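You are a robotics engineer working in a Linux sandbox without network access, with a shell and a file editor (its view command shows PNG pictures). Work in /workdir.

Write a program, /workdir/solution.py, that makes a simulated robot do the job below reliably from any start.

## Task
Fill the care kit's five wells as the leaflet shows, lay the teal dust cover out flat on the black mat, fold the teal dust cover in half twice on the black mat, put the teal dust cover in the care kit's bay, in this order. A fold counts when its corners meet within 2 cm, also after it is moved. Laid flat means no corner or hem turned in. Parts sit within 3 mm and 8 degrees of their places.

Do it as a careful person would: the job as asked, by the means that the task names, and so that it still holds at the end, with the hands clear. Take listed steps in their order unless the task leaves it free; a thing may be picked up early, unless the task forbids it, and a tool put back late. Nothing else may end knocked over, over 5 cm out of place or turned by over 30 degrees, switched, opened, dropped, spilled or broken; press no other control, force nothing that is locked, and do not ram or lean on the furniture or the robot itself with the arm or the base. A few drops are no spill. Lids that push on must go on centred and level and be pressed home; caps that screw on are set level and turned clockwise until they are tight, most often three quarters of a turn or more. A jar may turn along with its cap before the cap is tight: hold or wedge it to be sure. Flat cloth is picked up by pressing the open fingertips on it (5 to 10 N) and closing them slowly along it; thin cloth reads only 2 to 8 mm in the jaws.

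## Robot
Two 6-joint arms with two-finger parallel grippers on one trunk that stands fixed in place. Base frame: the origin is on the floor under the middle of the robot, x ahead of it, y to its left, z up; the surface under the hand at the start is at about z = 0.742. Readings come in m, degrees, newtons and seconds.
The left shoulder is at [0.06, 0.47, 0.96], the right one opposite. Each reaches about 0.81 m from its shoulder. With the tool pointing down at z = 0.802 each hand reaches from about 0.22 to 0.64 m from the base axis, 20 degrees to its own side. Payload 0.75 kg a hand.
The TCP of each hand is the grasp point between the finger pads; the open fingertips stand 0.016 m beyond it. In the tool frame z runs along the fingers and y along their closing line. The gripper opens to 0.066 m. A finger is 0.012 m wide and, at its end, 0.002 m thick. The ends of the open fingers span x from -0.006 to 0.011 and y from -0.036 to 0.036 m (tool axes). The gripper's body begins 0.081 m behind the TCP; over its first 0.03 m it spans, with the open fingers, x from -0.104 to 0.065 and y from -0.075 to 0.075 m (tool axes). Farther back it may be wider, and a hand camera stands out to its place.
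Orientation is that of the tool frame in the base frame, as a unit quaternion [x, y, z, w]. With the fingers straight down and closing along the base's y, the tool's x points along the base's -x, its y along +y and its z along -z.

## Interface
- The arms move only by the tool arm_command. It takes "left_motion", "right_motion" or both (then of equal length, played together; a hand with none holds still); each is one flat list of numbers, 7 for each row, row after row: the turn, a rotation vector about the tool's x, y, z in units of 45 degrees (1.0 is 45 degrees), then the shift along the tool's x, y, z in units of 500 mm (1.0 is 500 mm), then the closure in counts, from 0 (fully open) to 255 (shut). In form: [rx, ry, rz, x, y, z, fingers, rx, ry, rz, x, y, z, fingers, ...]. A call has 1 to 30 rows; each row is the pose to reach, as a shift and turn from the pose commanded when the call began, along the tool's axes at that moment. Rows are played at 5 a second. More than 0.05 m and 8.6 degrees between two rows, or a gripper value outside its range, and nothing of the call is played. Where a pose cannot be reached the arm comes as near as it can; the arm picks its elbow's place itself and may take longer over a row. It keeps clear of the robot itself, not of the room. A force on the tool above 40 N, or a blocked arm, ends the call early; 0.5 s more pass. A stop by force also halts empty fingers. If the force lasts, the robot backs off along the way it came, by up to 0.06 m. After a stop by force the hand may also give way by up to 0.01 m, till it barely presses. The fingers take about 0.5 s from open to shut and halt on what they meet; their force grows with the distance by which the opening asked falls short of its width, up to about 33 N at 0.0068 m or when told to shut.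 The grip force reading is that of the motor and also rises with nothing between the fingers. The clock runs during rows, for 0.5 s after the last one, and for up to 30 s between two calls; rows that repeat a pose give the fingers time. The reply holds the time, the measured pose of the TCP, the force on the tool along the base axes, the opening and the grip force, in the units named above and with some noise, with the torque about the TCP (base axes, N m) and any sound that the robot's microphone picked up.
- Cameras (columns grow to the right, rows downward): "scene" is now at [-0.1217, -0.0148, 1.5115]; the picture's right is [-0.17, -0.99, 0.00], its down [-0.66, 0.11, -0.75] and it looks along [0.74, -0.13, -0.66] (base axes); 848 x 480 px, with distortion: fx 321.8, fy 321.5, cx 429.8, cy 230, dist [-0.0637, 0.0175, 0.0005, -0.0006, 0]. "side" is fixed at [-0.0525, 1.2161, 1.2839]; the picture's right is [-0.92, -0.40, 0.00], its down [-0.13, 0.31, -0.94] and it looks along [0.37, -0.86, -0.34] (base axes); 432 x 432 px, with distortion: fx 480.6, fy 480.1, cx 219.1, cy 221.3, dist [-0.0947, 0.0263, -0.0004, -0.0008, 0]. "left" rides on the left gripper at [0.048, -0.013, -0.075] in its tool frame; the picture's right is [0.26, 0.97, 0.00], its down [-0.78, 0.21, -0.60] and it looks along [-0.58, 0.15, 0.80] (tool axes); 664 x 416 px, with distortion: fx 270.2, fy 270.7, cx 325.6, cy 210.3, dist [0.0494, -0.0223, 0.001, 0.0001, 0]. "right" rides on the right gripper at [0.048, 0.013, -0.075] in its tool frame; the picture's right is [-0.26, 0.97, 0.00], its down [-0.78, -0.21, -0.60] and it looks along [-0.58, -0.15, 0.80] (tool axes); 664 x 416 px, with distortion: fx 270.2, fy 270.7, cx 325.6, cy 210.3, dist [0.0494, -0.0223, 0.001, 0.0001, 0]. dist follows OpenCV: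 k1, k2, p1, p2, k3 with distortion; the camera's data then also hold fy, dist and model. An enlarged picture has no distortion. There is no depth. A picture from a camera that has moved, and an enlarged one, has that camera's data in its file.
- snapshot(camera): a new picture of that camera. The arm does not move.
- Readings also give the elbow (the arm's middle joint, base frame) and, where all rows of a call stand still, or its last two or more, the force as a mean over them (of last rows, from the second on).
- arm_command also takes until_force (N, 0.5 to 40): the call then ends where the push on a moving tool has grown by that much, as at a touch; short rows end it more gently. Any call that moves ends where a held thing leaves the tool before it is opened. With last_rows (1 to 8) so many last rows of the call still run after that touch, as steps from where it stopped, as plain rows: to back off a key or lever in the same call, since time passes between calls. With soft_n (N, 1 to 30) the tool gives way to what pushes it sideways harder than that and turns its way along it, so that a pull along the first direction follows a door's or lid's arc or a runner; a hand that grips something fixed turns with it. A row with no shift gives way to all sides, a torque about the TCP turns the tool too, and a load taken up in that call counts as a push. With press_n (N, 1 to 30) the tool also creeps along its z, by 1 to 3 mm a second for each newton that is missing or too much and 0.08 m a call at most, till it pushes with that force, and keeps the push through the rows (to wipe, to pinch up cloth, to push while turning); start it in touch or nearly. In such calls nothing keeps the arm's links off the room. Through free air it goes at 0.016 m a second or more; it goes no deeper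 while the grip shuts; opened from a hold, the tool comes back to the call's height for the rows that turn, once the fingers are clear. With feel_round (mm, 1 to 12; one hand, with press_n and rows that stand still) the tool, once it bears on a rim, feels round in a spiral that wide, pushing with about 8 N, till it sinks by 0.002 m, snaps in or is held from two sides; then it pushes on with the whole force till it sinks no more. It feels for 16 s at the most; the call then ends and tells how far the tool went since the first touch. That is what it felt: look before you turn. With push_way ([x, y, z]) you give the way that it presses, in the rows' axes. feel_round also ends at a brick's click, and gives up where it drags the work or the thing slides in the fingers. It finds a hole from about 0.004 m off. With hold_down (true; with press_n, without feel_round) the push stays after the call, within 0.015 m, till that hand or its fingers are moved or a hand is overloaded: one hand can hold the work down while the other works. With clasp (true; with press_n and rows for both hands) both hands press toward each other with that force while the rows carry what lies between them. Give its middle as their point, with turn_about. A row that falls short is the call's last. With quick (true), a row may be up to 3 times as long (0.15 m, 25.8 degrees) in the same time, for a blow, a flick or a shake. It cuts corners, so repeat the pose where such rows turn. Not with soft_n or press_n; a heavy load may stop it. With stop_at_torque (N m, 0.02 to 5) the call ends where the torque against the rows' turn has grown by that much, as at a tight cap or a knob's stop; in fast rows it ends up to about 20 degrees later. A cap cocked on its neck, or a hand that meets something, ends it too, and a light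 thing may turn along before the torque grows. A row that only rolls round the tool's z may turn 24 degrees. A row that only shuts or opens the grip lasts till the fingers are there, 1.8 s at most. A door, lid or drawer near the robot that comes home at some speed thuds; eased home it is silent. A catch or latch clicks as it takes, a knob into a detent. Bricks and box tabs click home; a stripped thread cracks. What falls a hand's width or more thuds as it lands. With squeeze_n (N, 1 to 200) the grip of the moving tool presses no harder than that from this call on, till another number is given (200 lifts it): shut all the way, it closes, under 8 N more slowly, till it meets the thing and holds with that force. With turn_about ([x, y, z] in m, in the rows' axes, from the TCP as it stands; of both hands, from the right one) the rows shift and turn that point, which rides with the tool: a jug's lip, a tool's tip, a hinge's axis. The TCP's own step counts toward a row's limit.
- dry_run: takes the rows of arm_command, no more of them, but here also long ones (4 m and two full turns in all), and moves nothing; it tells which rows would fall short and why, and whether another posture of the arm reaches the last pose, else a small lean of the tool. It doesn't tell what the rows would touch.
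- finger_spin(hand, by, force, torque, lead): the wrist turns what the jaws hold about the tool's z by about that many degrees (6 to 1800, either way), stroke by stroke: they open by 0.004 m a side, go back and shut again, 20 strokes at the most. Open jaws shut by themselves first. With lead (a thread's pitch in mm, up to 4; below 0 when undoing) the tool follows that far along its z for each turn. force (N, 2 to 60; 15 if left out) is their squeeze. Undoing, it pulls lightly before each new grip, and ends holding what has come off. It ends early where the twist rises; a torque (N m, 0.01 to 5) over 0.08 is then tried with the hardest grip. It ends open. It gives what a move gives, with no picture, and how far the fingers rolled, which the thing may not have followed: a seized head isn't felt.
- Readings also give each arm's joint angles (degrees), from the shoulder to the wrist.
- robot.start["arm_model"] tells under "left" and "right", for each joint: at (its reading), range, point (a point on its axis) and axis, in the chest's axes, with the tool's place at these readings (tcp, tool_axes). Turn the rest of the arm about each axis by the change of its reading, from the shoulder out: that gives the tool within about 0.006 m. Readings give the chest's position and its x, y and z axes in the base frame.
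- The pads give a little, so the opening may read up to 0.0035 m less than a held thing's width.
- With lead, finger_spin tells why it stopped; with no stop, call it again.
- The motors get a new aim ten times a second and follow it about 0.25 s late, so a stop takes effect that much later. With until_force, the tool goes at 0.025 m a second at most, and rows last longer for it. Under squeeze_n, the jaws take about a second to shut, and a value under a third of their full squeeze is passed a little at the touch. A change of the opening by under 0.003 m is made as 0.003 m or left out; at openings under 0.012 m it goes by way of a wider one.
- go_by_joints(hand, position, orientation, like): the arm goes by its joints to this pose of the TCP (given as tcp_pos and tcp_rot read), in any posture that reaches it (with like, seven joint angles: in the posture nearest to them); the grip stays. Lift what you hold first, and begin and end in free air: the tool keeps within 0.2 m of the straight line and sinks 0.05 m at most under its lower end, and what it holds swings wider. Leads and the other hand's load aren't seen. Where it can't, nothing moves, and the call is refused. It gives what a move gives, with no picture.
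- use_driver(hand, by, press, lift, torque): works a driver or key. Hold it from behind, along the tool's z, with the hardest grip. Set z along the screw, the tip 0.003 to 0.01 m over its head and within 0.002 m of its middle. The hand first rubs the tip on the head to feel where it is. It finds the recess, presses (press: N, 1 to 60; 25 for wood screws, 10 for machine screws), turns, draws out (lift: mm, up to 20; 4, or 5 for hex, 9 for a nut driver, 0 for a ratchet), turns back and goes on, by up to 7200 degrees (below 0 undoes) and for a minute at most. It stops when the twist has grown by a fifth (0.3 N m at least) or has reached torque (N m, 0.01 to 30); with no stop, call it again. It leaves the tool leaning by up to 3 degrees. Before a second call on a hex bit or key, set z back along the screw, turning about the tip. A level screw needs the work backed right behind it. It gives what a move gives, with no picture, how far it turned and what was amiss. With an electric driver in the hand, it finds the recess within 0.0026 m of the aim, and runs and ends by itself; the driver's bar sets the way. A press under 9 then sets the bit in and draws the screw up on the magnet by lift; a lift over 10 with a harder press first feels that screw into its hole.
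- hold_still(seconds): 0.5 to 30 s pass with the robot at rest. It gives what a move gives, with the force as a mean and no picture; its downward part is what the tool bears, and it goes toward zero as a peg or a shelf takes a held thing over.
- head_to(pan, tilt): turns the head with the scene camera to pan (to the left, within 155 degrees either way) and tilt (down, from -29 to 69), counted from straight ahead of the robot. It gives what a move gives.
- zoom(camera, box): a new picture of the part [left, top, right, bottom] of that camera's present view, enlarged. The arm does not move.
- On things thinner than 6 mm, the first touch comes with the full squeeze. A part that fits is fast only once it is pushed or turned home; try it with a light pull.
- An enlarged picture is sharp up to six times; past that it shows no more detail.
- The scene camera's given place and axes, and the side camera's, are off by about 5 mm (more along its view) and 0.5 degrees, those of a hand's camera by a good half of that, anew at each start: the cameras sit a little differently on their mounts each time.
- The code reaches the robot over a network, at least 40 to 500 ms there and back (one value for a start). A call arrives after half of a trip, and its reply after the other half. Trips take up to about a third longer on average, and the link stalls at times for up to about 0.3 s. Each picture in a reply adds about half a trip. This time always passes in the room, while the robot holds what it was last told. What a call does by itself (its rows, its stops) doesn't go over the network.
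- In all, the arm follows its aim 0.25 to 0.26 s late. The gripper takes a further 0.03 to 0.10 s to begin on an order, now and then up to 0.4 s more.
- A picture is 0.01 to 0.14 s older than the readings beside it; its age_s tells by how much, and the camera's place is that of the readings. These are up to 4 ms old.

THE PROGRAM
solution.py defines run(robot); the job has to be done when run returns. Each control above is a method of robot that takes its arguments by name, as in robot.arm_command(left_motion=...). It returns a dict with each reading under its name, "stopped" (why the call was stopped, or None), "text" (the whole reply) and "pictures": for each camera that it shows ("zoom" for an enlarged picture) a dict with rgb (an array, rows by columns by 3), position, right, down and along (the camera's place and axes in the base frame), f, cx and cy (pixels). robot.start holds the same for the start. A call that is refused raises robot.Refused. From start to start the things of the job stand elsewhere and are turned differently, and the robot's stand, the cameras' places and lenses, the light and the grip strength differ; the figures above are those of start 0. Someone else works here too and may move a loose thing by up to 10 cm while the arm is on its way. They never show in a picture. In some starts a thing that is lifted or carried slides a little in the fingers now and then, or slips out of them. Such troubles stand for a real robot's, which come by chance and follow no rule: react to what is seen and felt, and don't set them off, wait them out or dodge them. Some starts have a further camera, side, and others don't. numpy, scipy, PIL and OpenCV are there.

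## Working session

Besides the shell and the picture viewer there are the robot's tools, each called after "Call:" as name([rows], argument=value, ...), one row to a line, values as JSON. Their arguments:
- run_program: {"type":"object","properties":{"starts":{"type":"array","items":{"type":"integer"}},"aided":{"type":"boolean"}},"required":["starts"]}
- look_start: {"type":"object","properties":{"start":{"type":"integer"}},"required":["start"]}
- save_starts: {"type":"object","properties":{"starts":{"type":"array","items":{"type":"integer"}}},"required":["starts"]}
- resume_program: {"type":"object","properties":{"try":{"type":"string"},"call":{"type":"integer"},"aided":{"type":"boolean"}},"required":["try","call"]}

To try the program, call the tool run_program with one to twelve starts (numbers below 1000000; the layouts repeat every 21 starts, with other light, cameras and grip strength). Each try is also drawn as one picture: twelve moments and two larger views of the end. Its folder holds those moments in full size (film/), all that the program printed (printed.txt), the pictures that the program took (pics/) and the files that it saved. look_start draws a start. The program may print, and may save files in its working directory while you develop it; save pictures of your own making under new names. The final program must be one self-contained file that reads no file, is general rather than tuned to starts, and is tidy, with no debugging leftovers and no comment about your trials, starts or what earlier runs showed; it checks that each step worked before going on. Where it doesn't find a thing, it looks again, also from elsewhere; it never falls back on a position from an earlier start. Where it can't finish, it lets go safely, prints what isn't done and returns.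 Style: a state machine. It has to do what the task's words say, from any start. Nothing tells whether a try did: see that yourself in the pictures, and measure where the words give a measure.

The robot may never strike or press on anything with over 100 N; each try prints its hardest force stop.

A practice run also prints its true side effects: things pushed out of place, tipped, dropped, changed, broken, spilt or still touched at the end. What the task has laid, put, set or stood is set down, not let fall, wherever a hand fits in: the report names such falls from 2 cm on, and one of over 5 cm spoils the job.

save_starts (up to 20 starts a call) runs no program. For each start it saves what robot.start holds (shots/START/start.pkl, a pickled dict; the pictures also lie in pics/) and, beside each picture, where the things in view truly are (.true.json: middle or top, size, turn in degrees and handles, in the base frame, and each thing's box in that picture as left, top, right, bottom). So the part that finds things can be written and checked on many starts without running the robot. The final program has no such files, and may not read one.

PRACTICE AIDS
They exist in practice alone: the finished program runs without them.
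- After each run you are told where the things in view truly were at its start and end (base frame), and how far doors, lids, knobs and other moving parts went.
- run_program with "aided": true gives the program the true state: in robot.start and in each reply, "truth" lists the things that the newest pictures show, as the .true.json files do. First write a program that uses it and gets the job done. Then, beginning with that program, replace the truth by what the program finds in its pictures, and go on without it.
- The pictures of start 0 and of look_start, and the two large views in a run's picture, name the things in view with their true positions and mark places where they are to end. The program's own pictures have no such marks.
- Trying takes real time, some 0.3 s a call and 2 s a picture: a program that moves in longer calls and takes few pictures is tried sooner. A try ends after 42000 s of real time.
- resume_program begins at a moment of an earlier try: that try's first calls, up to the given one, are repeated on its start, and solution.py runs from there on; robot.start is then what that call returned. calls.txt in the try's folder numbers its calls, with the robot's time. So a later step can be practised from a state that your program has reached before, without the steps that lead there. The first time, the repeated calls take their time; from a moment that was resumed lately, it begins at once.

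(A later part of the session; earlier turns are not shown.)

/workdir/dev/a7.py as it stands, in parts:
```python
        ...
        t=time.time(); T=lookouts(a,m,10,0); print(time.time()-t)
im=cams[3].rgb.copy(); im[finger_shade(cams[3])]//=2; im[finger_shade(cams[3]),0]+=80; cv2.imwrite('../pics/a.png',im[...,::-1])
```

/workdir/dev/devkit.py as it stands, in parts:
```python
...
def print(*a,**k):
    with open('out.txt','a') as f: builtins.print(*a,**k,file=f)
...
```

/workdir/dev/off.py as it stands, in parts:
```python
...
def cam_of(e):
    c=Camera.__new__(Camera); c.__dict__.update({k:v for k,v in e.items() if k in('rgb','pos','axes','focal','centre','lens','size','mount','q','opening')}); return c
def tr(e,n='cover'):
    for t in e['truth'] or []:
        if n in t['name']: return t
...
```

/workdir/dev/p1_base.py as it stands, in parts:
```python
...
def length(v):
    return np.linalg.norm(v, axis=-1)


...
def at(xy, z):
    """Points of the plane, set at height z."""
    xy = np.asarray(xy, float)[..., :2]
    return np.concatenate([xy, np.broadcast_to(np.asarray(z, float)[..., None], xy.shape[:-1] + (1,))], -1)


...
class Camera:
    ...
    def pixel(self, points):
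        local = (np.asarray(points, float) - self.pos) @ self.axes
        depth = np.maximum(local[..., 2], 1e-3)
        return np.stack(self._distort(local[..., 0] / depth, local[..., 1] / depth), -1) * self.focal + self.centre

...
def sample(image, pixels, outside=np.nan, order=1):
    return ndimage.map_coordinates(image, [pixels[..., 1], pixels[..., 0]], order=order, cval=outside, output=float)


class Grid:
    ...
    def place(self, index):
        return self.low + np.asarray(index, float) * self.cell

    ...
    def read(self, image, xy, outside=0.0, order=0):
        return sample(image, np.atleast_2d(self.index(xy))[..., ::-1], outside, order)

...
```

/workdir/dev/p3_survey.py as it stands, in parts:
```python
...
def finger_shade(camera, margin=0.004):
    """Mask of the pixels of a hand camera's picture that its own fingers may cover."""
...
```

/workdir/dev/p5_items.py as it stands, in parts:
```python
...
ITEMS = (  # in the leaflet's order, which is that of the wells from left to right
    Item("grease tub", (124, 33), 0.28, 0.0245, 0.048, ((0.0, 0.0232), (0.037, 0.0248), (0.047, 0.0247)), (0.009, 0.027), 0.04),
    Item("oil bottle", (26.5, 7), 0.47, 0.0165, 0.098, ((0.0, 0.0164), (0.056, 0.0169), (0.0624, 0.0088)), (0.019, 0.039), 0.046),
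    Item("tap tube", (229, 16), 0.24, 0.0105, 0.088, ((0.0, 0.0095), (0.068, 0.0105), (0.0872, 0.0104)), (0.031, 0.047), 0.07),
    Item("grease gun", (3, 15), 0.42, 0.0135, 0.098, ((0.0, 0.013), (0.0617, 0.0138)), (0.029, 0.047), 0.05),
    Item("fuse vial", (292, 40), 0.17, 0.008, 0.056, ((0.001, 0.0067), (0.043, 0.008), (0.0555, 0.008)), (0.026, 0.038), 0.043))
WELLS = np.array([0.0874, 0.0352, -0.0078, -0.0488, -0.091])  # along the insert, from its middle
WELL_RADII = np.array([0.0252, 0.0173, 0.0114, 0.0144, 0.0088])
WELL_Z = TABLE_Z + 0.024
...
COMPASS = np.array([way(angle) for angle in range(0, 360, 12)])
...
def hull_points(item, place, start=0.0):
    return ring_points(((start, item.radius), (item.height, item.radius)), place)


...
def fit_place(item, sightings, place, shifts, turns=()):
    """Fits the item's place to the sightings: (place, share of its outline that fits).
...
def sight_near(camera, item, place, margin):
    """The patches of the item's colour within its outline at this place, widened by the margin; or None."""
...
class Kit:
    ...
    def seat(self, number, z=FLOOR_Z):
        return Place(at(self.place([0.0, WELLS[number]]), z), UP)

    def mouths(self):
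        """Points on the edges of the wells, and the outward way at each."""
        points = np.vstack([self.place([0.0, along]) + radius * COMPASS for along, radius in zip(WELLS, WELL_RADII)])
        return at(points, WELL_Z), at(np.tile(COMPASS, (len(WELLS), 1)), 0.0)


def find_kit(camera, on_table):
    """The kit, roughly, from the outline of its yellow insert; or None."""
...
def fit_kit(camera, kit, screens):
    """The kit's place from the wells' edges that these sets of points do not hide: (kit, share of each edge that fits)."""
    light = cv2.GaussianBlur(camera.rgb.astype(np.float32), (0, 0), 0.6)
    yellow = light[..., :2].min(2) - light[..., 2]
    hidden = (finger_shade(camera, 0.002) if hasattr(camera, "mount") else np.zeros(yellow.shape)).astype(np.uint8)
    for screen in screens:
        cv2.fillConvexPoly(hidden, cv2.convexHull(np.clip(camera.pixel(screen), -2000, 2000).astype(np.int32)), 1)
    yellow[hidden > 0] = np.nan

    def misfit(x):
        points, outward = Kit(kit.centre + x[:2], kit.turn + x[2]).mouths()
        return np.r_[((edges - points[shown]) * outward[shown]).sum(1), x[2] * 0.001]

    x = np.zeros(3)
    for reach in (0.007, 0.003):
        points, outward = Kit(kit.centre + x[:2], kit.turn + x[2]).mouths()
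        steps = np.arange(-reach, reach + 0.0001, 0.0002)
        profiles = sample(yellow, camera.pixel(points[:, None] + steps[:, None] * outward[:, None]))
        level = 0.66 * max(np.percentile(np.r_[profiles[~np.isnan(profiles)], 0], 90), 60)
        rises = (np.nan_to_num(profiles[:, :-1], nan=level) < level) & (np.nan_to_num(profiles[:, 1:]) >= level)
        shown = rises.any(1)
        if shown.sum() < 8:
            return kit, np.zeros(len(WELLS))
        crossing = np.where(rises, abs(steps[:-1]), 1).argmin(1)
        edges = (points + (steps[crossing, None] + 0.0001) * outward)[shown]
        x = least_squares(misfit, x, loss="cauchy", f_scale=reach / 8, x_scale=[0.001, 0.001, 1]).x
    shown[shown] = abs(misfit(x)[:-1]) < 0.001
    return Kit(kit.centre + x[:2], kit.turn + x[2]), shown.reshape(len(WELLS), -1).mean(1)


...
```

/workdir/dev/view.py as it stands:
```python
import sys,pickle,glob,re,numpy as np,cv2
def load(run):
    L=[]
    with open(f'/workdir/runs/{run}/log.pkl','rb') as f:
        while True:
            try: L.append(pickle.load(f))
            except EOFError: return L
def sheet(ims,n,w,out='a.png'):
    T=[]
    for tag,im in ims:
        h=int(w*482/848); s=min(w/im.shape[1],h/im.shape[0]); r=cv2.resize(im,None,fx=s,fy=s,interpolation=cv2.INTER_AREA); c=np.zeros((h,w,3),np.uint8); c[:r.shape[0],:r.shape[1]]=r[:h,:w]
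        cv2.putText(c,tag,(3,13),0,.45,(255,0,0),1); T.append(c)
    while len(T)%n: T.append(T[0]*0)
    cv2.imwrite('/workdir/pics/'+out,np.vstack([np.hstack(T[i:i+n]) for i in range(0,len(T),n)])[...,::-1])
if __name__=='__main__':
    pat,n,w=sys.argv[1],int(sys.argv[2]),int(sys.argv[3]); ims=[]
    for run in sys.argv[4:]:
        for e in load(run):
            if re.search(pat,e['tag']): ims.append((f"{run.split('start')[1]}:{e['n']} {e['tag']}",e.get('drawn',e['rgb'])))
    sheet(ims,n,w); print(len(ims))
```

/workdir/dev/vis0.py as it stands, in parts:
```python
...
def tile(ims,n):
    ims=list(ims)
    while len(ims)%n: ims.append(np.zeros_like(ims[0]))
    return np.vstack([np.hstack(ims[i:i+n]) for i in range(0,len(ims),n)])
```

```bash
cd /workdir/dev; cat p7_pinch.py off.py; cat ../runs/027_start5/out.txt | head -150
```

```text
# ---------------------------------------------------------------- handling the cloth

STIFFNESS = np.array([340.0, 340.0, 340.0, 100.0, 100.0, 100.0])  # N m a radian, for each joint
PRESS = 7.0
LAYER = 0.002


class Slip(Trouble):
    """What a hand held has left it."""


class Pinch:
    """Where and how a hand pinches cloth.

    layers counts the cloth under the finger on the tool's -y and +y side; still is the side (-1 or 1) whose
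    finger stays put while the other sweeps, or 0 if both move.
    """

    def __init__(self, point, azimuth, tilt, opening, layers, still=0, cost=0.0):
        self.point, self.azimuth, self.tilt, self.opening = np.array(point[:2], float), azimuth, tilt, opening
        self.layers, self.still, self.cost = layers, still, cost
        self.base = MAT_Z

    def pose(self, rise=0.0, opening=None):
        """The tool's pose once the jaws have closed to this opening."""
        opening = max(self.opening if opening is None else opening, 2 * LAYER * max(self.layers))
        low, high = (max(LAYER * count - 0.001, 0.0006) for count in self.layers)
        bank = float(np.clip((high - low) / opening, -0.12, 0.12))
        centre = self.point + self.still * way(self.azimuth + 90) * (self.opening - opening) / 2
        level = (low + high) / 2 + self.still * (high - low - bank * opening) / 2
        level += 0.005 * abs(math.sin(math.radians(self.tilt)))
        return tip_pose(at(centre, self.base + level + rise), attitude(self.azimuth, self.tilt, math.degrees(bank)))


def azimuth_of(axes):
    return heading(axes[:, 1]) - 90


def upright(arm, tip, azimuth):
    """The pose with the fingers' ends at tip, as upright as the reach and as near the azimuth as the wrist allows."""
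    bearing = arm.bearing(tip)
    return leaned(arm, np.asarray(tip, float), attitude(bearing + np.clip(wrap(azimuth - bearing), -120, 120)))


def pinch_options(arm, point, jaw_way, opening, layers, still, blocks, cost=0.0):
    """The ways, best first, in which the arm can pinch with jaws that close along jaw_way."""
    options = []
    for flip in (1, -1):
        azimuth = jaw_way - 90 * flip
        swing = wrap(azimuth - arm.bearing(point))
        for tilt in (-40, -34, -28, -20, -10, 0, 10, 20, 28, 34, 40) if abs(swing) < 145 else ():
            plan = Pinch(point, azimuth, tilt, opening, layers[::flip], still * flip)
            stretch = [arm.stretch(*plan.pose(0.0, width)) for width in (opening, 0.0)]
            plan.cost = cost + (tilt / 25) ** 2 + (swing / 80) ** 2 + max(0, max(stretch) - 0.57) * 80
            if min(stretch) > 0.24 and max(stretch) < 0.588:
                options.append(plan)
    for plan in sorted(options, key=lambda plan: plan.cost):
        if hand_gap(plan.pose(), opening, blocks) > 0.005:
            q = arm.posture(*plan.pose())
            if q is not None and abs(q[5]) < 2.6 and abs(q[4]) > 0.3 and forearm_gap(arm, q, blocks) > 0.01:
                yield plan


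def plan_pinch(arm, outline, spot, jaw_way, blocks, weight=1.0):
    """The best way for this arm to pinch the cloth at the spot, with jaws closing about along jaw_way; or None."""
    plans = []
    for off in sorted(range(-60, 61, 10), key=abs):
        cost = weight * (off / 20) ** 2
        if all(cost < plan.cost for plan in plans):
            point, opening = outline.bite(spot, jaw_way + off, 0.056)
            layers = (outline.inside(point + np.outer([-1, 1], way(jaw_way + off)) * opening / 2) > 0).astype(int)
            plans += itertools.islice(pinch_options(arm, point, jaw_way + off, opening, layers, layers[1] - layers[0],
                                                    blocks, cost), 1)
    return min(plans, key=lambda plan: plan.cost, default=None)


def plan_tip_pinch(arm, outline, tip, blocks):
    """A pinch astride a pointed tip, or across the edge of a blunt one."""
    pointed = tip.angle < 118
    spot = tip.point + tip.inward * (0.022 if tip.angle < 85 else 0.016)
    return plan_pinch(arm, outline, spot, heading(tip.inward) + 90 * pointed, blocks, weight=1.0 if pointed else 0.3)


def holds(arm):
    return arm.grip > 250 and arm.opening > 0.0003


def pressed(rig, postures, openings, forces):
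    """Rows that follow the postures while the jaws change and the fingertips press down with these forces."""
    tracks = {}
    for name, track in postures.items():
        tracks[name] = rig.aims(name, track, openings.get(name))
        for row, q, force in zip(tracks[name], track[1:], np.linspace(*forces, len(track))[1:]):
            pos, _, points, ways = rig[name].chain(q)
            row[:6] -= force * Arm.jacobian(pos, points, ways)[2] / STIFFNESS
    return tracks


def touch_down(rig, poses, force):
    """Lowers the fingertips to these poses and presses; returns the postures at which they touch."""
    descent = rig.trace({name: [pose] for name, pose in poses.items()}, 0.035, 36)
    tracks = pressed(rig, descent, {}, (0.0, 0.0))
    for name, track in tracks.items():
        pos, _, points, ways = rig[name].chain(descent[name][-1])
        track.append(track[-1] - np.r_[force * Arm.jacobian(pos, points, ways)[2] / STIFFNESS, 0])
    rig.send(tracks)
    return {name: track[-1] for name, track in descent.items()}


def pinch(rig, plans, blocks):
    """Presses the open fingertips down, closes them slowly and lifts a little; returns the hands that hold cloth."""
    travel(rig, {name: plan.pose(0.035) for name, plan in plans.items()}, blocks,
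           {name: plan.opening for name, plan in plans.items()})
    hook("hover", rig, plans)
    postures = {name: [q] for name, q in touch_down(rig, {name: plan.pose() for name, plan in plans.items()}, PRESS).items()}
    hook("down", rig, plans)
    for share in np.linspace(1, 0, 17)[1:]:
        for name, plan in plans.items():
            q = rig[name].solve(*plan.pose(0.0, share * plan.opening), postures[name][-1])
            postures[name].append(postures[name][-1] if q is None else q)
    tracks = pressed(rig, postures, dict.fromkeys(plans, 0.0), (PRESS, 0.7 * PRESS))
    while tracks and not rig.send(tracks):
        done = max(int(min(np.interp(-rig[name].opening, [-plan.opening, 0], [0, 16]) for name, plan in plans.items())),
                   20 - len(next(iter(tracks.values()))))
        tracks = {name: track[done - 16:] for name, track in tracks.items()} if done < 16 else None
    hook("shut", rig, plans)
    rig.jaws(plans, 0.0)
    for _ in range(3):
        if rig.move({name: [plan.pose(0.035, 0.0)] for name, plan in plans.items()}, speed=0.05, opening=0.0):
            break
    hook("lift", rig, plans)
    return [name for name in plans if holds(rig[name])]


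def carry_along(rig, postures):
    """Moves hands that hold something, and goes on after a stop as long as they still hold it."""
    for _ in range(4):
        arrived = rig.follow(postures)
        if not all(holds(rig[name]) for name in postures):
            raise Slip("the load slipped out of the fingers")
        if arrived:
            return
        done = int(np.argmin(sum(length(np.array(track) - rig[name].q) for name, track in postures.items())))
        postures = {name: [rig[name].q] + track[min(done + 1, len(track) - 1):] for name, track in postures.items()}
    raise Trouble(f"the hand keeps being stopped: {rig.stopped}")


def carry(rig, paths, speed=0.13):
    carry_along(rig, rig.trace(paths, speed, 36))


def let_go(rig, aways, opening=0.03):
    """Opens the jaws, each toward the given direction while its other finger stays put, and lifts them clear."""
    starts = {}
    for name, away in aways.items():
        axes = rig[name].pose[1]
        shift = axes[:, 1] * float(np.clip(3 * (at(away, 0.0) @ axes[:, 1]), -1, 1)) * opening / 2
        starts[name] = rig[name].tip + at(shift, max(shift[2], 0.0) + 0.001), axes
    rig.move({name: [leaned(rig[name], tip, axes, 0.588)] for name, (tip, axes) in starts.items()}, 0.02, opening=opening)
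    rig.move({name: [leaned(rig[name], tip + at(aways[name] * out, up), axes, 0.588) for out, up in ((0.004, 0.025), (0.01, 0.06))]
              for name, (tip, axes) in starts.items()}, speed=0.08, opening=opening)
# offline helpers: loads the program's parts and logged pictures
import glob,sys,pickle
for fn in sorted(glob.glob('/workdir/dev/p[0-8]*.py')): exec(compile(open(fn).read(),fn,'exec'))
np.set_printoptions(precision=4,suppress=True,linewidth=200)
from view import load,sheet
def cam_of(e):
    c=Camera.__new__(Camera); c.__dict__.update({k:v for k,v in e.items() if k in('rgb','pos','axes','focal','centre','lens','size','mount','q','opening')}); return c
def tr(e,n='cover'):
    for t in e['truth'] or []:
        if n in t['name']: return t
def mark(im,cam,xy,col,r=3,z=None):
    for p in np.atleast_2d(xy):
        u=cam.pixel(p if len(p)==3 else at(p,z or CLOTH_Z)); cv2.circle(im,(int(round(u[0])),int(round(u[1]))),r,col,-1 if r<3 else 1)
== STATE next_item 7 t 7
  kit [ 0.3321 -0.474 ] 0.36 [0.77 1.   1.   1.   1.  ] true bay [0.515, -0.475, 0.744]
== STATE plan_item 9 t 7
  PLAN 0 left Place(foot=array([0.3305, 0.0129, 0.742 ]), axis=array([0., 0., 1.])) lean 0 az -30 > -60
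== STATE grasp 9 t 7
  hover shift [-0.6  0.   0. ] share 0.73 [0. 0. 1.] ([0.421, 0.277, 0.764], 0)
  at err [-0.5  0.2 -0.4] hold [ 0.0025 -0.      0.0486] [-0.0006  0.     -1.    ]
== STATE deliver 15 t 19
  over w 0.0479 Place(foot=array([0.3319, 0.0119, 0.7608]), axis=array([ 0.0014, -0.0001,  1.    ])) ([0.332, 0.008, 0.784], 0)
  review foot [ 0.1 -0.2  0.1] axis [ 0.5 -0.8 -0. ] share 1.00
== STATE set_down 17 t 22
  lowered 0.747 err [ 0.7 -0.2  0.4] tilt [-0.1 -0.3] F [ 2.3 -2.8  4.1] w 0.0479
  lowered 0.739 err [ 0.2 -0.6  3.2] tilt [-0.1  0.1] F [  6.5 -11.4  12.7] w 0.0479
== STATE plan_item 20 t 26
  PLAN 0 right packs lean 0 az 60 > 15
== STATE grasp 20 t 26
  hover shift [0.1 0.1 0. ] share 0.80 [0. 0. 1.] ([0.33, 0.009, 0.766], 0)
  at err [0.8 1.5 2.2] hold [0.0048 0.     0.0512] [-0.0025 -0.     -1.    ]
== STATE deliver 26 t 36
  over w 0.0479 Place(foot=array([ 0.3307, -0.3859,  0.7988]), axis=array([-0.0017, -0.0008,  1.    ])) ([0.326, -0.389, 0.821], 0)
  review foot [ 0.8  0.7 -3.3] axis [-3.3 -0.9 -0.1] share 0.87
  wells [0.2 0.6 0. ] 0.01 [0.2  0.77 1.   1.   0.83]
== STATE insert 28 t 40
  lowered 0.779 err [-2.3  0.4 -2.7] tilt [0.7 0.1] F [-13.3  -2.7  -0.1] w 0.0479
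  lowered 0.771 err [-0.5 -1.1  0.3] tilt [0.1 0.1] F [3.7 1.1 6.4] w 0.0479
  lowered 0.757 err [3.3 0.  3.9] tilt [-0.7 -0.1] F [ 0.3 -0.2 13.3] w 0.0483
  lowered 0.741 err [8.7 2.3 4. ] tilt [-1.4 -0.6] F [-2.6 -1.3 20.6] w 0.0486
== STATE next_item 35 t 49
  kit [ 0.328  -0.4752] 0.81 [0.03 0.83 1.   1.   1.  ] true bay [0.511, -0.475, 0.744]
  seated? 0 [ 0.3  0.4 19.7] 0.23 ([0.332, -0.389, 0.781], 30)
  found 0 [np.float64(1.17)] Place(foot=array([ 0.3934, -0.4118,  0.7645]), axis=array([-0.9452,  0.3265,  0.    ])) ([0.332, -0.389, 0.781], 30)
== STATE plan_item 38 t 52
  PLAN 0 right Place(foot=array([ 0.3477, -0.1904,  0.7665]), axis=array([-0.7172, -0.6969,  0.    ])) lean 0 az -19 > 44
== STATE grasp 38 t 52
  hover shift [-33.9  14.9  -2.4] share 0.52 [-0.4845  0.3287  0.8107] ([0.332, -0.389, 0.781], 30)
== STATE plan_item 41 t 58
  PLAN 0 right packs lean 17 az -226 > 75
== STATE grasp 41 t 58
  hover shift [-5.4 -5.1  7.1] share 0.35 [-0.4816  0.5046  0.7166] ([0.332, -0.389, 0.781], 30)
== STATE plan_item 45 t 66
  PLAN 0 right Place(foot=array([0.3305, 0.0129, 0.742 ]), axis=array([0., 0., 1.])) lean 13 az -237 > 30
== STATE grasp 45 t 66
  hover shift [-4.2 -3.4  7.4] share 0.17 [-0.4598  0.6293  0.6265] ([0.332, -0.389, 0.781], 30)
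TROUBLE the grease tub does not stand as it did
== STATE recover_item 48 t 68
== STATE next_item 48 t 68
  kit [ 0.328  -0.4752] 0.8 [0.03 1.   1.   1.   1.  ] true bay [0.511, -0.475, 0.744]
  seated? 0 [ 0.3  0.4 19.8] 0.2 ([0.332, -0.389, 0.781], 30)
  found 0 [np.float64(1.17)] Place(foot=array([ 0.3934, -0.4118,  0.7645]), axis=array([-0.9452,  0.3265,  0.    ])) ([0.332, -0.389, 0.781], 30)
== STATE plan_item 51 t 75
  PLAN 0 right Place(foot=array([ 0.3477, -0.1904,  0.7665]), axis=array([-0.7172, -0.6969,  0.    ])) lean 0 az -19 > 44
== STATE grasp 51 t 75
  hover shift [-34.   15.   -2.3] share 0.52 [-0.4841  0.3283  0.8111] ([0.332, -0.389, 0.781], 30)
== STATE plan_item 54 t 81
  PLAN 0 right packs lean 17 az -226 > 75
== STATE grasp 54 t 81
  hover shift [-0.7  1.3  1.6] share 0.60 [-0.5183  0.2988  0.8013] ([0.332, -0.389, 0.781], 30)
  at err [ 0.1 -0.5 -0.4] hold [ 0.0163 -0.      0.0461] [-0.3413  0.     -0.94  ]
SLIP the fingers missed the grease tub
== STATE recover_item 62 t 95
== STATE next_item 64 t 98
  kit [ 0.334  -0.4661] -0.27 [0.03 1.   1.   1.   1.  ] true bay [0.517, -0.469, 0.744]
  seated? 0 [ 0.3  0.4 20. ] 0.3 ([0.34, -0.38, 0.78], 34)
  found 0 [np.float64(0.99)] Place(foot=array([ 0.402 , -0.4022,  0.7645]), axis=array([-0.9473,  0.3204,  0.    ])) ([0.34, -0.38, 0.78], 34)
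== STATE plan_item 67 t 105
  PLAN 0 right Place(foot=array([ 0.3477, -0.1904,  0.7665]), axis=array([-0.7172, -0.6969,  0.    ])) lean 0 az -19 > 44
== STATE grasp 67 t 105
  hover shift [-33.8  14.4  -2.9] share 0.53 [-0.4899  0.3209  0.8106] ([0.34, -0.38, 0.78], 34)
== STATE next_item 70 t 111
  kit [ 0.334  -0.4661] -0.3 [0. 1. 1. 1. 1.] true bay [0.517, -0.469, 0.744]
  seated? 0 [ 0.3  0.4 20. ] 0.3 ([0.34, -0.38, 0.78], 34)
  found 0 [np.float64(0.99)] Place(foot=array([ 0.402 , -0.4022,  0.7645]), axis=array([-0.9467,  0.3223,  0.    ])) ([0.34, -0.38, 0.78], 34)
== STATE plan_item 73 t 114
  PLAN 1 left Place(foot=array([0.3305, 0.0129, 0.742 ]), axis=array([0., 0., 1.])) lean 0 az -45 > -60
== STATE grasp 73 t 114
  hover shift [ 0.1 -0.4  0. ] share 0.97 [0. 0. 1.] ([0.341, 0.247, 0.789], 0)
  at err [-0.2  0.4  0.1] hold [ 0.0024 -0.      0.0551] [ 0.0031 -0.     -1.    ]
== STATE deliver 77 t 125
  over w 0.0308 Place(foot=array([0.3273, 0.0182, 0.7578]), axis=array([ 0.0026, -0.0085,  1.    ])) ([0.327, 0.015, 0.808], 1)
  review foot [-0.4  0.9  2.5] axis [-0.1  0.2  0. ] share 0.93
== STATE set_down 79 t 128
  lowered 0.747 err [-1.5  0.5 -1.2] tilt [ 0.2 -0.1] F [-9.9 15.6  2.4] w 0.0308
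  lowered 0.739 err [-0.8  1.2  3.5] tilt [-0.1 -0.1] F [-8.8 14.1 13.4] w 0.0308
== STATE plan_item 82 t 131
  PLAN 1 right packs lean 0 az 60 > 45
== STATE grasp 82 t 131
  hover shift [ 0.3 -0.3  0. ] share 1.00 [0. 0. 1.] ([0.329, 0.011, 0.791], 0)
  at err [-0.3  0.5  0.5] hold [ 0.0031 -0.      0.0556] [ 0.0042  0.     -1.    ]
== STATE deliver 88 t 143
  over w 0.0311 Place(foot=array([ 0.3364, -0.4314,  0.7976]), axis=array([-0.0028,  0.001 ,  1.    ])) ([0.332, -0.434, 0.844], 0)
  review foot [-1.6 -1.1 -1.7] axis [ 0.3  0.3 -0. ] share 0.80
  wells [-0.   0.4  0. ] 0.29 [0.   0.43 1.   0.73 0.  ]
== STATE insert 90 t 147
  lowered 0.779 err [-1.3  0.6 -0.9] tilt [ 0.2 -0.1] F [3.5 1.9 7.2] w 0.0311
  lowered 0.771 err [-0.3 -1.7 -0.6] tilt [0.1 0.3] F [4.3 1.7 5.6] w 0.0311
  lowered 0.757 err [ 0.6 -1.   0.8] tilt [-0.   0.2] F [ 3.  -0.2  7.1] w 0.0311
  lowered 0.741 err [ 1.  -0.2  2.5] tilt [-0.2  0.1] F [ 3.   2.  14.5] w 0.0311
== STATE next_item 97 t 155
  kit [ 0.3337 -0.4661] -0.06 [0.07 0.13 1.   1.   1.  ] true bay [0.517, -0.469, 0.744]
  seated? 0 [ 0.3  0.4 20.7] 0.23 ([0.34, -0.38, 0.78], 34)
  seated? 1 [0.3 0.3 1. ] 0.47 ([0.333, -0.434, 0.793], 0)
  found 0 [np.float64(0.99)] Place(foot=array([ 0.402 , -0.4021,  0.7645]), axis=array([-0.9496,  0.3133,  0.    ])) ([0.34, -0.38, 0.78], 34)
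== STATE plan_item 100 t 158
  PLAN 2 left Place(foot=array([ 0.3305, -0.0071,  0.742 ]), axis=array([0., 0., 1.])) lean 0 az -15 > -60
== STATE grasp 100 t 158
  hover shift [-0.5  0.   0. ] share 0.60 [0. 0. 1.] ([0.401, 0.357, 0.784], 0)
  at err [-0.1 -0.5  0.4] hold [0.003  0.     0.0794] [ 0.0001 -0.     -1.    ]
== STATE deliver 106 t 169
  over w 0.0199 Place(foot=array([ 0.3312, -0.0065,  0.7591]), axis=array([ 0.0013, -0.0033,  1.    ])) ([0.331, -0.009, 0.801], 0)
  review foot [-1.   1.9 -0.8] axis [ 0.4 -0.7 -0. ] share 1.00
== STATE set_down 108 t 173
  lowered 0.747 err [-0.9  0.8 -1.6] tilt [-0. -0.] F [ 4.1 -4.9  4.1] w 0.0199
  lowered 0.739 err [-1.2 -0.9  3.9] tilt [0.1 0.3] F [-9.5 13.6  3.4] w 0.0199
== STATE plan_item 111 t 176
  PLAN 2 right packs lean 10 az 60 > 75
== STATE grasp 111 t 176
  hover shift [ 1.2 -1.3  0. ] share 1.00 [0. 0. 1.] ([0.33, -0.012, 0.786], 0)
  at err [-0.3  0.5  0.9] hold [ 0.0156 -0.      0.0788] [-0.1731 -0.     -0.9849]
== STATE deliver 115 t 185
  over w 0.0199 Place(foot=array([ 0.3338, -0.4746,  0.7967]), axis=array([-0.0031,  0.0006,  1.    ])) ([0.331, -0.476, 0.842], 1)
  review foot [0.4 0.9 0.9] axis [-0.2 -0.9 -0. ] share 0.93
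  wells [ 0.2 -0.6  0. ] 0.37 [0.   0.27 0.63 0.57 0.  ]
== STATE insert 117 t 190
  lowered 0.779 err [ 1.2 -1.6 -1.5] tilt [-0.  -0.1] F [ 3.2 -2.4  6.6] w 0.0199
  lowered 0.771 err [ 0.3 -0.   0.9] tilt [0. 0.] F [ 3.5 -2.   7.7] w 0.0199
  lowered 0.757 err [0.2 0.3 1.2] tilt [ 0. -0.] F [4.  0.6 6.5] w 0.0199
  lowered 0.741 err [0.4 0.6 1.7] tilt [-0.1 -0.1] F [ 2.7  0.  12.9] w 0.0199
== STATE next_item 124 t 198
  kit [ 0.3322 -0.4667] 1.05 [0.13 0.3  0.3  0.87 0.7 ] true bay [0.517, -0.469, 0.744]
  seated? 0 [ 0.6  0.8 24.3] 0.2 ([0.34, -0.38, 0.78], 34)
  seated? 1 [0.4 0.4 3.8] 0.2 ([0.333, -0.434, 0.793], 0)
  seated? 2 [0.4 0.4 1.7] 0.47 ([0.331, -0.476, 0.788], 0)
  found 0 [np.float64(0.99)] Place(foot=array([ 0.402 , -0.402 ,  0.7645]), axis=array([-0.949 ,  0.3152,  0.    ])) ([0.34, -0.38, 0.78], 34)
  found 1 [np.float64(1.08)] Place(foot=array([ 0.3379, -0.4338,  0.74  ]), axis=array([0., 0., 1.])) ([0.333, -0.434, 0.793], 0)
== STATE plan_item 127 t 204
  PLAN 1 right packs lean 0 az 60 > 75
== STATE grasp 127 t 204
  hover shift [8.2 7.1 5.9] share 0.70 [-0.2087 -0.0906  0.9738] ([0.333, -0.434, 0.793], 0)
== STATE plan_item 130 t 210
  PLAN 1 right packs lean 9 az -112 > -105
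== STATE grasp 130 t 210
  hover shift [-11.7 -19.6  -2.4] share 0.77 [0.0284 0.2642 0.9641] ([0.333, -0.434, 0.793], 0)
== STATE plan_item 133 t 216
  PLAN 1 right packs lean 15 az 55 > 75
== STATE grasp 133 t 216
  hover shift [10.6 12.5  1.7] share 0.75 [-0.193   0.0509  0.9799] ([0.333, -0.434, 0.793], 0)
== STATE plan_item 137 t 226
  PLAN 1 right packs lean 12 az 75 > 75
== STATE grasp 137 t 226
  hover shift [0.4 7.8 1.5] share 0.70 [-0.2042 -0.1003  0.9738] ([0.333, -0.434, 0.793], 0)
```

```bash
cd /workdir/dev; cat > b9.py <<'E'
from off import *
import sys
for run in ['027_start0','027_start2','027_start5']+sorted(x.split('/')[-1] for x in glob.glob('../runs/025*')):
    L=[e for e in load(run) if e['tag'] in('kit','right') ]
    if not L: print(run,set(e['tag'] for e in load(run))); continue
    e=L[0]; cam=cam_of(e); k=find_kit(cam,lambda p:True); kit,sh=fit_kit(cam,k,[])
    light=cv2.GaussianBlur(cam.rgb.astype(np.float32),(0,0),.6); yellow=light[...,:2].min(2)-light[...,2]
    out=[]
    for nm,pts,d in (('far',np.c_[np.zeros(9),np.linspace(-.1,.1,9)],[1,0]),('near',np.c_[np.full(9,-.027),np.linspace(-.1,.1,9)],[-1,0]),('right',np.c_[np.linspace(-.01,.025,5),np.full(5,-.105)],[0,-1]),('left',np.c_[np.linspace(-.01,.025,5),np.full(5,.105)],[0,1])):
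        st=np.arange(0,.05,.0001); r=[]
        for p in pts:
            P=p+st[:,None]*d; pr=sample(yellow,cam.pixel(at(kit.place(P),WELL_Z))); lv=.66*np.percentile(yellow[yellow>60],70)
            i=np.flatnonzero(pr>lv); r.append(P[i[-1]]@np.abs(d) if len(i) else np.nan)
        out.append('%s %s'%(nm,(np.array(r)*1e3).round(1)[::2]))
    print(run,kit.centre,round(kit.turn,2),(k.centre-kit.centre).round(4),round(k.turn-kit.turn,2),*out)
E
python3 b9.py; python3 view.py '^kit' 4 480 027_start0 027_start2
```

```text
027_start0 [ 0.3324 -0.2708] 0.43 [0.0002 0.0007] -0.19 far [34.6 34.5 34.8 34.9 34.7] near [nan nan nan nan nan] right [-114.9 -115.  -114.8] left [114.1 113.2 114.2]
027_start2 [ 0.3283 -0.5752] 0.5 [ 0.0001 -0.0018] 0.45 far [34.5 34.5 34.5 34.7 34.5] near [nan nan nan nan nan] right [-115.3 -115.1 -115.1] left [  nan   nan 110.6]
027_start5 [ 0.3321 -0.474 ] 0.36 [ 0.001  -0.0008] 0.03 far [34.3 34.5 34.7 34.7 34.8] near [nan nan nan nan nan] right [-114.7 -114.7 -114.7] left [  nan   nan 111.8]
025_start0 [ 0.3326 -0.2711] 0.41 [0.0001 0.0009] 0.38 far [34.5 34.6 34.7 35.  34.9] near [nan nan nan nan nan] right [-114.8 -114.5 -114.9] left [114.3 113.6 114.2]
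025_start1 [ 0.3346 -0.323 ] 0.34 [0.     0.0005] 0.24 far [34.3 34.5 34.7 34.9 35. ] near [nan nan nan nan nan] right [-114.8 -114.7 -114.9] left [113.5 112.7 113.5]
025_start12 [ 0.3237 -0.4791] -0.53 [-0.     -0.0008] 0.45 far [34.5 34.6 34.7 34.7 34.7] near [nan nan nan nan nan] right [-114.9 -114.9 -114.7] left [  nan   nan 112.2]
025_start2 [ 0.3281 -0.5754] 0.48 [ 0.0008 -0.0014] 0.2 far [34.6 34.6 34.6 34.7 34.6] near [nan nan nan nan nan] right [-115.1 -115.1 -115.1] left [  nan   nan 110.6]
025_start3 [ 0.3289 -0.4761] 0.08 [ 0.     -0.0008] 0.46 far [34.5 34.6 34.8 34.9 34.9] near [nan nan nan nan nan] right [-114.9 -114.5 -115.2] left [  nan   nan 111.9]
025_start5 [ 0.3319 -0.474 ] 0.3 [ 0.0002 -0.0007] 0.33 far [34.6 34.4 34.7 34.7 34.8] near [nan nan nan nan nan] right [-115.1 -114.9 -114.8] left [  nan   nan 111.7]
025_start6 [ 0.3208 -0.2855] -0.23 [-0.      0.0008] 0.19 far [34.2 34.7 34.7 35.1 35.1] near [nan nan nan nan nan] right [-114.7 -114.2 -114.4] left [114.  113.5 114.1]
025_start9 [ 0.3255 -0.2803] 0.26 [0.0006 0.0008] 0.04 far [34.4 34.7 34.8 35.  34.9] near [nan nan nan nan nan] right [-114.6 -114.4 -114.5] left [113.5 113.7 113.6]
22
```

```bash
cd /workdir/dev; python3 - <<'E'
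import re
s=open('p5_items.py').read()
s=s.replace('''    def mouths(self):
        """Points on the edges of the wells, and the outward way at each."""
        points = np.vstack([self.place([0.0, along]) + radius * COMPASS for along, radius in zip(WELLS, WELL_RADII)])
        return at(points, WELL_Z), at(np.tile(COMPASS, (len(WELLS), 1)), 0.0)
''','''    def edges(self, outer):
        """Points on the edges of the wells, or also on the insert's far edge and right end; and the way to the yellow."""
        points = [[0.0, along] + radius * COMPASS for along, radius in zip(WELLS, WELL_RADII)]
        ways = [COMPASS] * len(WELLS)
        if outer:
            points += [np.linspace(*ends, len(COMPASS)) for ends in (([0.0347, -0.108], [0.0347, 0.1]), ([-0.01, -0.1149], [0.03, -0.1149]))]
            ways += [np.tile(inward, (len(COMPASS), 1)) for inward in ([-1.0, 0.0], [0.0, 1.0])]
        return at(self.place(np.vstack(points)), WELL_Z), at(np.vstack(ways) @ self.axes, 0.0)
''')
s=s.replace('''    hidden = (finger_shade(camera, 0.002) if hasattr(camera, "mount") else np.zeros(yellow.shape)).astype(np.uint8)
''','''    from_head = not hasattr(camera, "mount")
    hidden = (np.zeros(yellow.shape) if from_head else finger_shade(camera, 0.002)).astype(np.uint8)
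''')
s=s.replace(".mouths()",".edges(from_head)")
s=s.replace("shown.reshape(len(WELLS), -1).mean(1)","shown.reshape(-1, len(COMPASS)).mean(1)")
s=s.replace('''"""The kit's place from the wells' edges that these''','''"""The kit's place from the edges that these''')
open('p5_items.py','w').write(s)
E
cat > b10.py <<'E'
from off import *
names=('grease tub','bottle','tap tube','gun','vial')
for run in ['027_start0','027_start2','027_start5']:
    print(run)
    for e in load(run):
        if e['tag']!='kit': continue
        cam=cam_of(e); k=find_kit(cam,lambda p:True)
        if k is None: print('none'); continue
        T=[tr(e,n) for n in names]
        packed=[i for i,t in enumerate(T) if t and length(np.array(t['centre'][:2])-k.seat(i).foot[:2])<.015]
        kit,sh=fit_kit(cam,k,[hull_points(ITEMS[i],k.seat(i),.024) for i in packed])
        bay=np.array(tr(e,'bay')['top'][:2]); out=[]
        for i in range(5):
            sg=sight_near(cam,ITEMS[i],kit.seat(i),0.)
            if sg is None: 
                if i in packed: out.append('%d MISSED'%i)
                continue
            p,s=fit_place(ITEMS[i],[sg],kit.seat(i),np.diag([.0007,.0007,.01])); out.append('%d%s %s %.2f'%(i,'*t%d'%T[i]['tilt']*(i in packed) if T[i] else '',((p.foot-kit.seat(i).foot)*1e3).round(0).astype(int),s))
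        print(e['n'],((kit.bay-bay)*1e3).round(1),round(kit.turn,2),sh.round(1),' | '.join(out))
E
python3 b10.py
```

```text
027_start0
8 [4.  5.4] 0.39 [0.8 1.  1.  1.  1.  1.  1. ] 
none
none
none
none
148 [4.2 5.4] 0.78 [0.9 0.3 0.  1.  1.  0.7 1. ] 1*t0 [0 1 0] 0.47 | 2*t0 [0 0 2] 0.53
162 [4.2 5.4] 0.79 [0.9 0.3 0.  1.  1.  0.7 1. ] 1*t0 [0 1 0] 0.47 | 2*t0 [0 0 2] 0.53
173 [4.2 5.4] 0.79 [0.9 0.3 0.  1.  1.  0.7 1. ] 1*t0 [0 1 0] 0.47 | 2*t0 [0 0 2] 0.53
195 [4.2 5.4] 0.78 [0.9 0.3 0.  1.  1.  0.7 1. ] 1*t0 [0 1 0] 0.47 | 2*t0 [0 0 2] 0.53
206 [4.2 5.4] 0.78 [0.9 0.3 0.  1.  1.  0.7 1. ] 1*t0 [0 1 0] 0.50 | 2*t0 [0 0 2] 0.53
217 [4.2 5.4] 0.78 [0.9 0.3 0.  1.  1.  0.7 1. ] 1*t0 [0 1 0] 0.47 | 2*t0 [0 0 2] 0.53
027_start2
8 [-0.2  1. ] 0.43 [0.7 1.  1.  1.  1.  1.  1. ] 
none
none
none
none
none
none
none
none
none
none
027_start5
8 [3.6 1.8] 0.28 [0.8 1.  1.  1.  1.  1.  1. ] 
none
none
none
none
none
none
none
none
none
none
none
none
none
none
none
none
```

```bash
cd /workdir/dev; sed -i 's/lambda p:True/lambda p:.24<p[0]<.7 and abs(p[1])<.8/' b10.py; python3 b10.py
```

```text
027_start0
8 [4.  5.4] 0.39 [0.8 1.  1.  1.  1.  1.  1. ] 
34 [4.1 5.8] 0.16 [0.  1.  1.  1.  1.  0.8 1. ] 0*t0 [0 0 0] 0.57
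63 [4.1 5.9] 0.35 [0.  0.  1.  1.  1.  0.6 1. ] 0*t0 [0 0 0] 0.57 | 1*t0 [ 0  0 -1] 0.47
95 [2.7 7.6] 0.96 [0.1 0.3 0.2 1.  1.  0.3 1. ] 0*t0 [0 1 3] 0.57 | 1*t0 [0 1 1] 0.47 | 2*t0 [0 0 2] 0.53
132 [2.4 7.9] 1.14 [0.  0.3 0.3 1.  1.  0.3 1. ] 0*t54 [2 4 5] -0.07 | 1*t0 [1 1 1] 0.47 | 2*t0 [0 1 3] 0.53
148 [4.2 5.4] 0.78 [0.9 0.3 0.  1.  1.  0.7 1. ] 1*t0 [0 1 0] 0.47 | 2*t0 [0 0 2] 0.53
162 [4.2 5.4] 0.79 [0.9 0.3 0.  1.  1.  0.7 1. ] 1*t0 [0 1 0] 0.47 | 2*t0 [0 0 2] 0.53
173 [4.2 5.4] 0.79 [0.9 0.3 0.  1.  1.  0.7 1. ] 1*t0 [0 1 0] 0.47 | 2*t0 [0 0 2] 0.53
195 [4.2 5.4] 0.78 [0.9 0.3 0.  1.  1.  0.7 1. ] 1*t0 [0 1 0] 0.47 | 2*t0 [0 0 2] 0.53
206 [4.2 5.4] 0.78 [0.9 0.3 0.  1.  1.  0.7 1. ] 1*t0 [0 1 0] 0.50 | 2*t0 [0 0 2] 0.53
217 [4.2 5.4] 0.78 [0.9 0.3 0.  1.  1.  0.7 1. ] 1*t0 [0 1 0] 0.47 | 2*t0 [0 0 2] 0.53
027_start2
8 [-0.2  1. ] 0.43 [0.7 1.  1.  1.  1.  1.  1. ] 
26 [0.  0.9] 0.41 [0.  0.8 1.  1.  1.  0.8 1. ] 0*t0 [0 0 2] 0.53
56 [-0.3  0.8] 0.45 [0.  0.  0.8 1.  0.9 0.5 1. ] 0*t0 [1 1 2] 0.53 | 1*t0 [1 1 0] 0.50
83 [-1.4  2.9] 1.2 [0.1 0.3 0.3 0.6 0.7 0.2 1. ] 0*t0 [2 2 3] 0.53 | 1*t0 [1 1 2] 0.47 | 2*t0 [2 1 2] 0.50
85 [-1.4  2.9] 1.19 [0.1 0.3 0.3 0.7 0.7 0.2 1. ] 0*t0 [2 2 3] 0.53 | 1*t0 [1 1 2] 0.47 | 2*t0 [2 1 2] 0.50
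87 [-1.4  2.9] 1.19 [0.1 0.3 0.2 0.6 0.7 0.2 1. ] 0*t0 [2 2 3] 0.53 | 1*t0 [1 1 2] 0.47 | 2*t0 [2 1 2] 0.50
113 [-1.2  1.3] 0.84 [0.1 0.3 0.3 0.4 0.6 0.  1. ] 0*t0 [2 2 3] 0.53 | 1*t0 [1 1 1] 0.50 | 2*t0 [2 1 2] 0.50 | 3*t0 [2 1 0] 0.40
135 [-1.2  3.2] 1.38 [0.  0.3 0.3 0.5 0.7 0.2 1. ] 0*t0 [2 1 3] 0.53 | 1*t0 [1 1 2] 0.47 | 2*t0 [2 1 2] 0.53
156 [-1.2  3.3] 1.41 [0.  0.3 0.3 0.6 0.8 0.2 1. ] 0*t0 [2 1 4] 0.53 | 1*t0 [1 1 2] 0.47 | 2*t0 [2 1 2] 0.53
162 [-1.1  3.1] 1.33 [0.  0.3 0.3 0.6 0.7 0.2 1. ] 0*t0 [2 1 3] 0.53 | 1*t0 [1 1 2] 0.47 | 2*t0 [2 1 2] 0.53
174 [-1.1  3.2] 1.36 [0.  0.3 0.3 0.6 0.8 0.2 1. ] 0*t0 [2 1 3] 0.53 | 1*t0 [1 1 2] 0.47 | 2*t0 [2 1 2] 0.53
027_start5
8 [3.6 1.8] 0.28 [0.8 1.  1.  1.  1.  1.  1. ] 
37 [3.5 2.1] 0.8 [0.  0.8 1.  1.  1.  0.7 1. ] 0*t30 [ 1  2 19] 0.23
50 [3.5 2.1] 0.78 [0.  0.8 1.  1.  1.  0.7 1. ] 0*t30 [ 1  2 19] 0.20
66 [3.5 1.4] -0.38 [0.  0.9 1.  1.  1.  0.7 1. ] 0*t34 [ 1  1 18] 0.20
72 [3.5 1.3] -0.42 [0.  0.9 1.  1.  1.  0.7 1. ] 0*t34 [ 1  1 18] 0.20
99 [3.3 1.7] -0.25 [0.1 0.1 1.  1.  1.  0.5 1. ] 0*t34 [ 1  2 19] 0.20 | 1*t0 [1 1 0] 0.47
126 [2.4 3.4] 0.38 [0.1 0.3 0.2 0.8 0.8 0.2 1. ] 0*t34 [ 2  2 21] 0.27 | 1*t0 [1 1 2] 0.47 | 2*t0 [1 0 1] 0.50
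149 [3.1 2.4] -0.16 [0.  0.  0.  0.8 0.7 0.6 1. ] 0*t34 [ 1  2 19] 0.27 | 1 [  1   1 -11] 0.53 | 2*t0 [0 0 1] 0.50
151 [3.1 2.4] -0.16 [0.  0.  0.  1.  0.7 0.6 1. ] 0*t34 [ 1  2 19] 0.27 | 1 [  1   1 -12] 0.57 | 2*t0 [0 0 1] 0.50
176 [3.1 2.4] -0.16 [0.  0.  0.  0.8 0.7 0.6 1. ] 0*t34 [ 1  2 19] 0.27 | 1 [  1   1 -12] 0.57 | 2*t0 [0 0 1] 0.50
194 [2.3 2.6] -0.03 [0.1 0.1 0.3 0.3 0.6 0.1 1. ] 0*t34 [ 2  2 20] 0.27 | 1 [  1   1 -11] 0.60 | 2*t0 [1 1 1] 0.50 | 3*t0 [ 1  1 -5] 0.40
200 [2.4 2.2] -0.14 [0.1 0.1 0.3 0.3 0.6 0.2 1. ] 0*t34 [ 1  2 20] 0.27 | 1 [  1   1 -11] 0.60 | 2*t0 [1 1 1] 0.50 | 3*t0 [ 1  1 -5] 0.43
206 [2.2 2.6] -0.0 [0.1 0.  0.3 0.3 0.6 0.1 1. ] 0*t34 [ 2  2 21] 0.27 | 1 [  1   1 -11] 0.60 | 2*t0 [1 1 1] 0.50 | 3*t0 [ 1  1 -4] 0.43
212 [2.4 2.2] -0.15 [0.1 0.1 0.3 0.3 0.6 0.1 1. ] 0*t34 [ 1  2 20] 0.27 | 1 [  1   1 -11] 0.60 | 2*t0 [1 1 1] 0.50 | 3*t0 [ 1  1 -5] 0.43
218 [2.3 2.4] -0.1 [0.1 0.1 0.3 0.4 0.6 0.1 1. ] 0*t34 [ 2  2 20] 0.27 | 1 [  1   1 -11] 0.60 | 2*t0 [1 1 1] 0.50 | 3*t0 [ 1  1 -4] 0.43
224 [2.3 2.5] -0.06 [0.1 0.  0.3 0.3 0.6 0.1 1. ] 0*t34 [ 2  2 20] 0.27 | 1 [  1   1 -11] 0.60 | 2*t0 [1 1 1] 0.50 | 3*t0 [ 1  1 -4] 0.43
253 [3.4 0.6] -0.83 [0.1 0.  0.5 0.5 0.6 0.3 0.3] 0*t34 [ 1  2 17] 0.17 | 1 [  0   0 -12] 0.60 | 2*t0 [0 0 1] 0.50 | 3*t0 [ 0  0 -3] 0.43 | 4*t0 [0 0 1] 0.53
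```

```bash
cd /workdir/dev; cat > b11.py <<'E'
from off import *
ims=[]
for run,n in (('027_start2',83),('027_start2',113),('027_start5',253),('027_start0',95)):
    e=[e for e in load(run) if e['tag']=='kit' and e['n']==n][0]; cam=cam_of(e)
    e0=[e for e in load(run) if e['tag']=='kit'][0]; c0=cam_of(e0)
    k,_=fit_kit(c0,find_kit(c0,lambda p:.24<p[0]<.7),[])
    P=k.edges(True)[0]; u=cam.pixel(P); lo=(u.min(0)-[25,60]).astype(int).clip(0); hi=(u.max(0)+[35,25]).astype(int)
    im=cv2.resize(cam.rgb[lo[1]:hi[1],lo[0]:hi[0]],None,fx=4,fy=4,interpolation=cv2.INTER_CUBIC)
    for p in u: cv2.circle(im,tuple(((p-lo+.5)*4-.5).round().astype(int).tolist()),1,(255,0,255),-1)
    ims.append(im)
H=max(i.shape[0] for i in ims); W=max(i.shape[1] for i in ims)
ims=[np.pad(i,((0,H-i.shape[0]),(0,W-i.shape[1]),(0,0))) for i in ims]
cv2.imwrite('../pics/a.png',np.vstack([np.hstack(ims[:2]),np.hstack(ims[2:])])[...,::-1])
E
python3 b11.py
```

```text
(no output)
```

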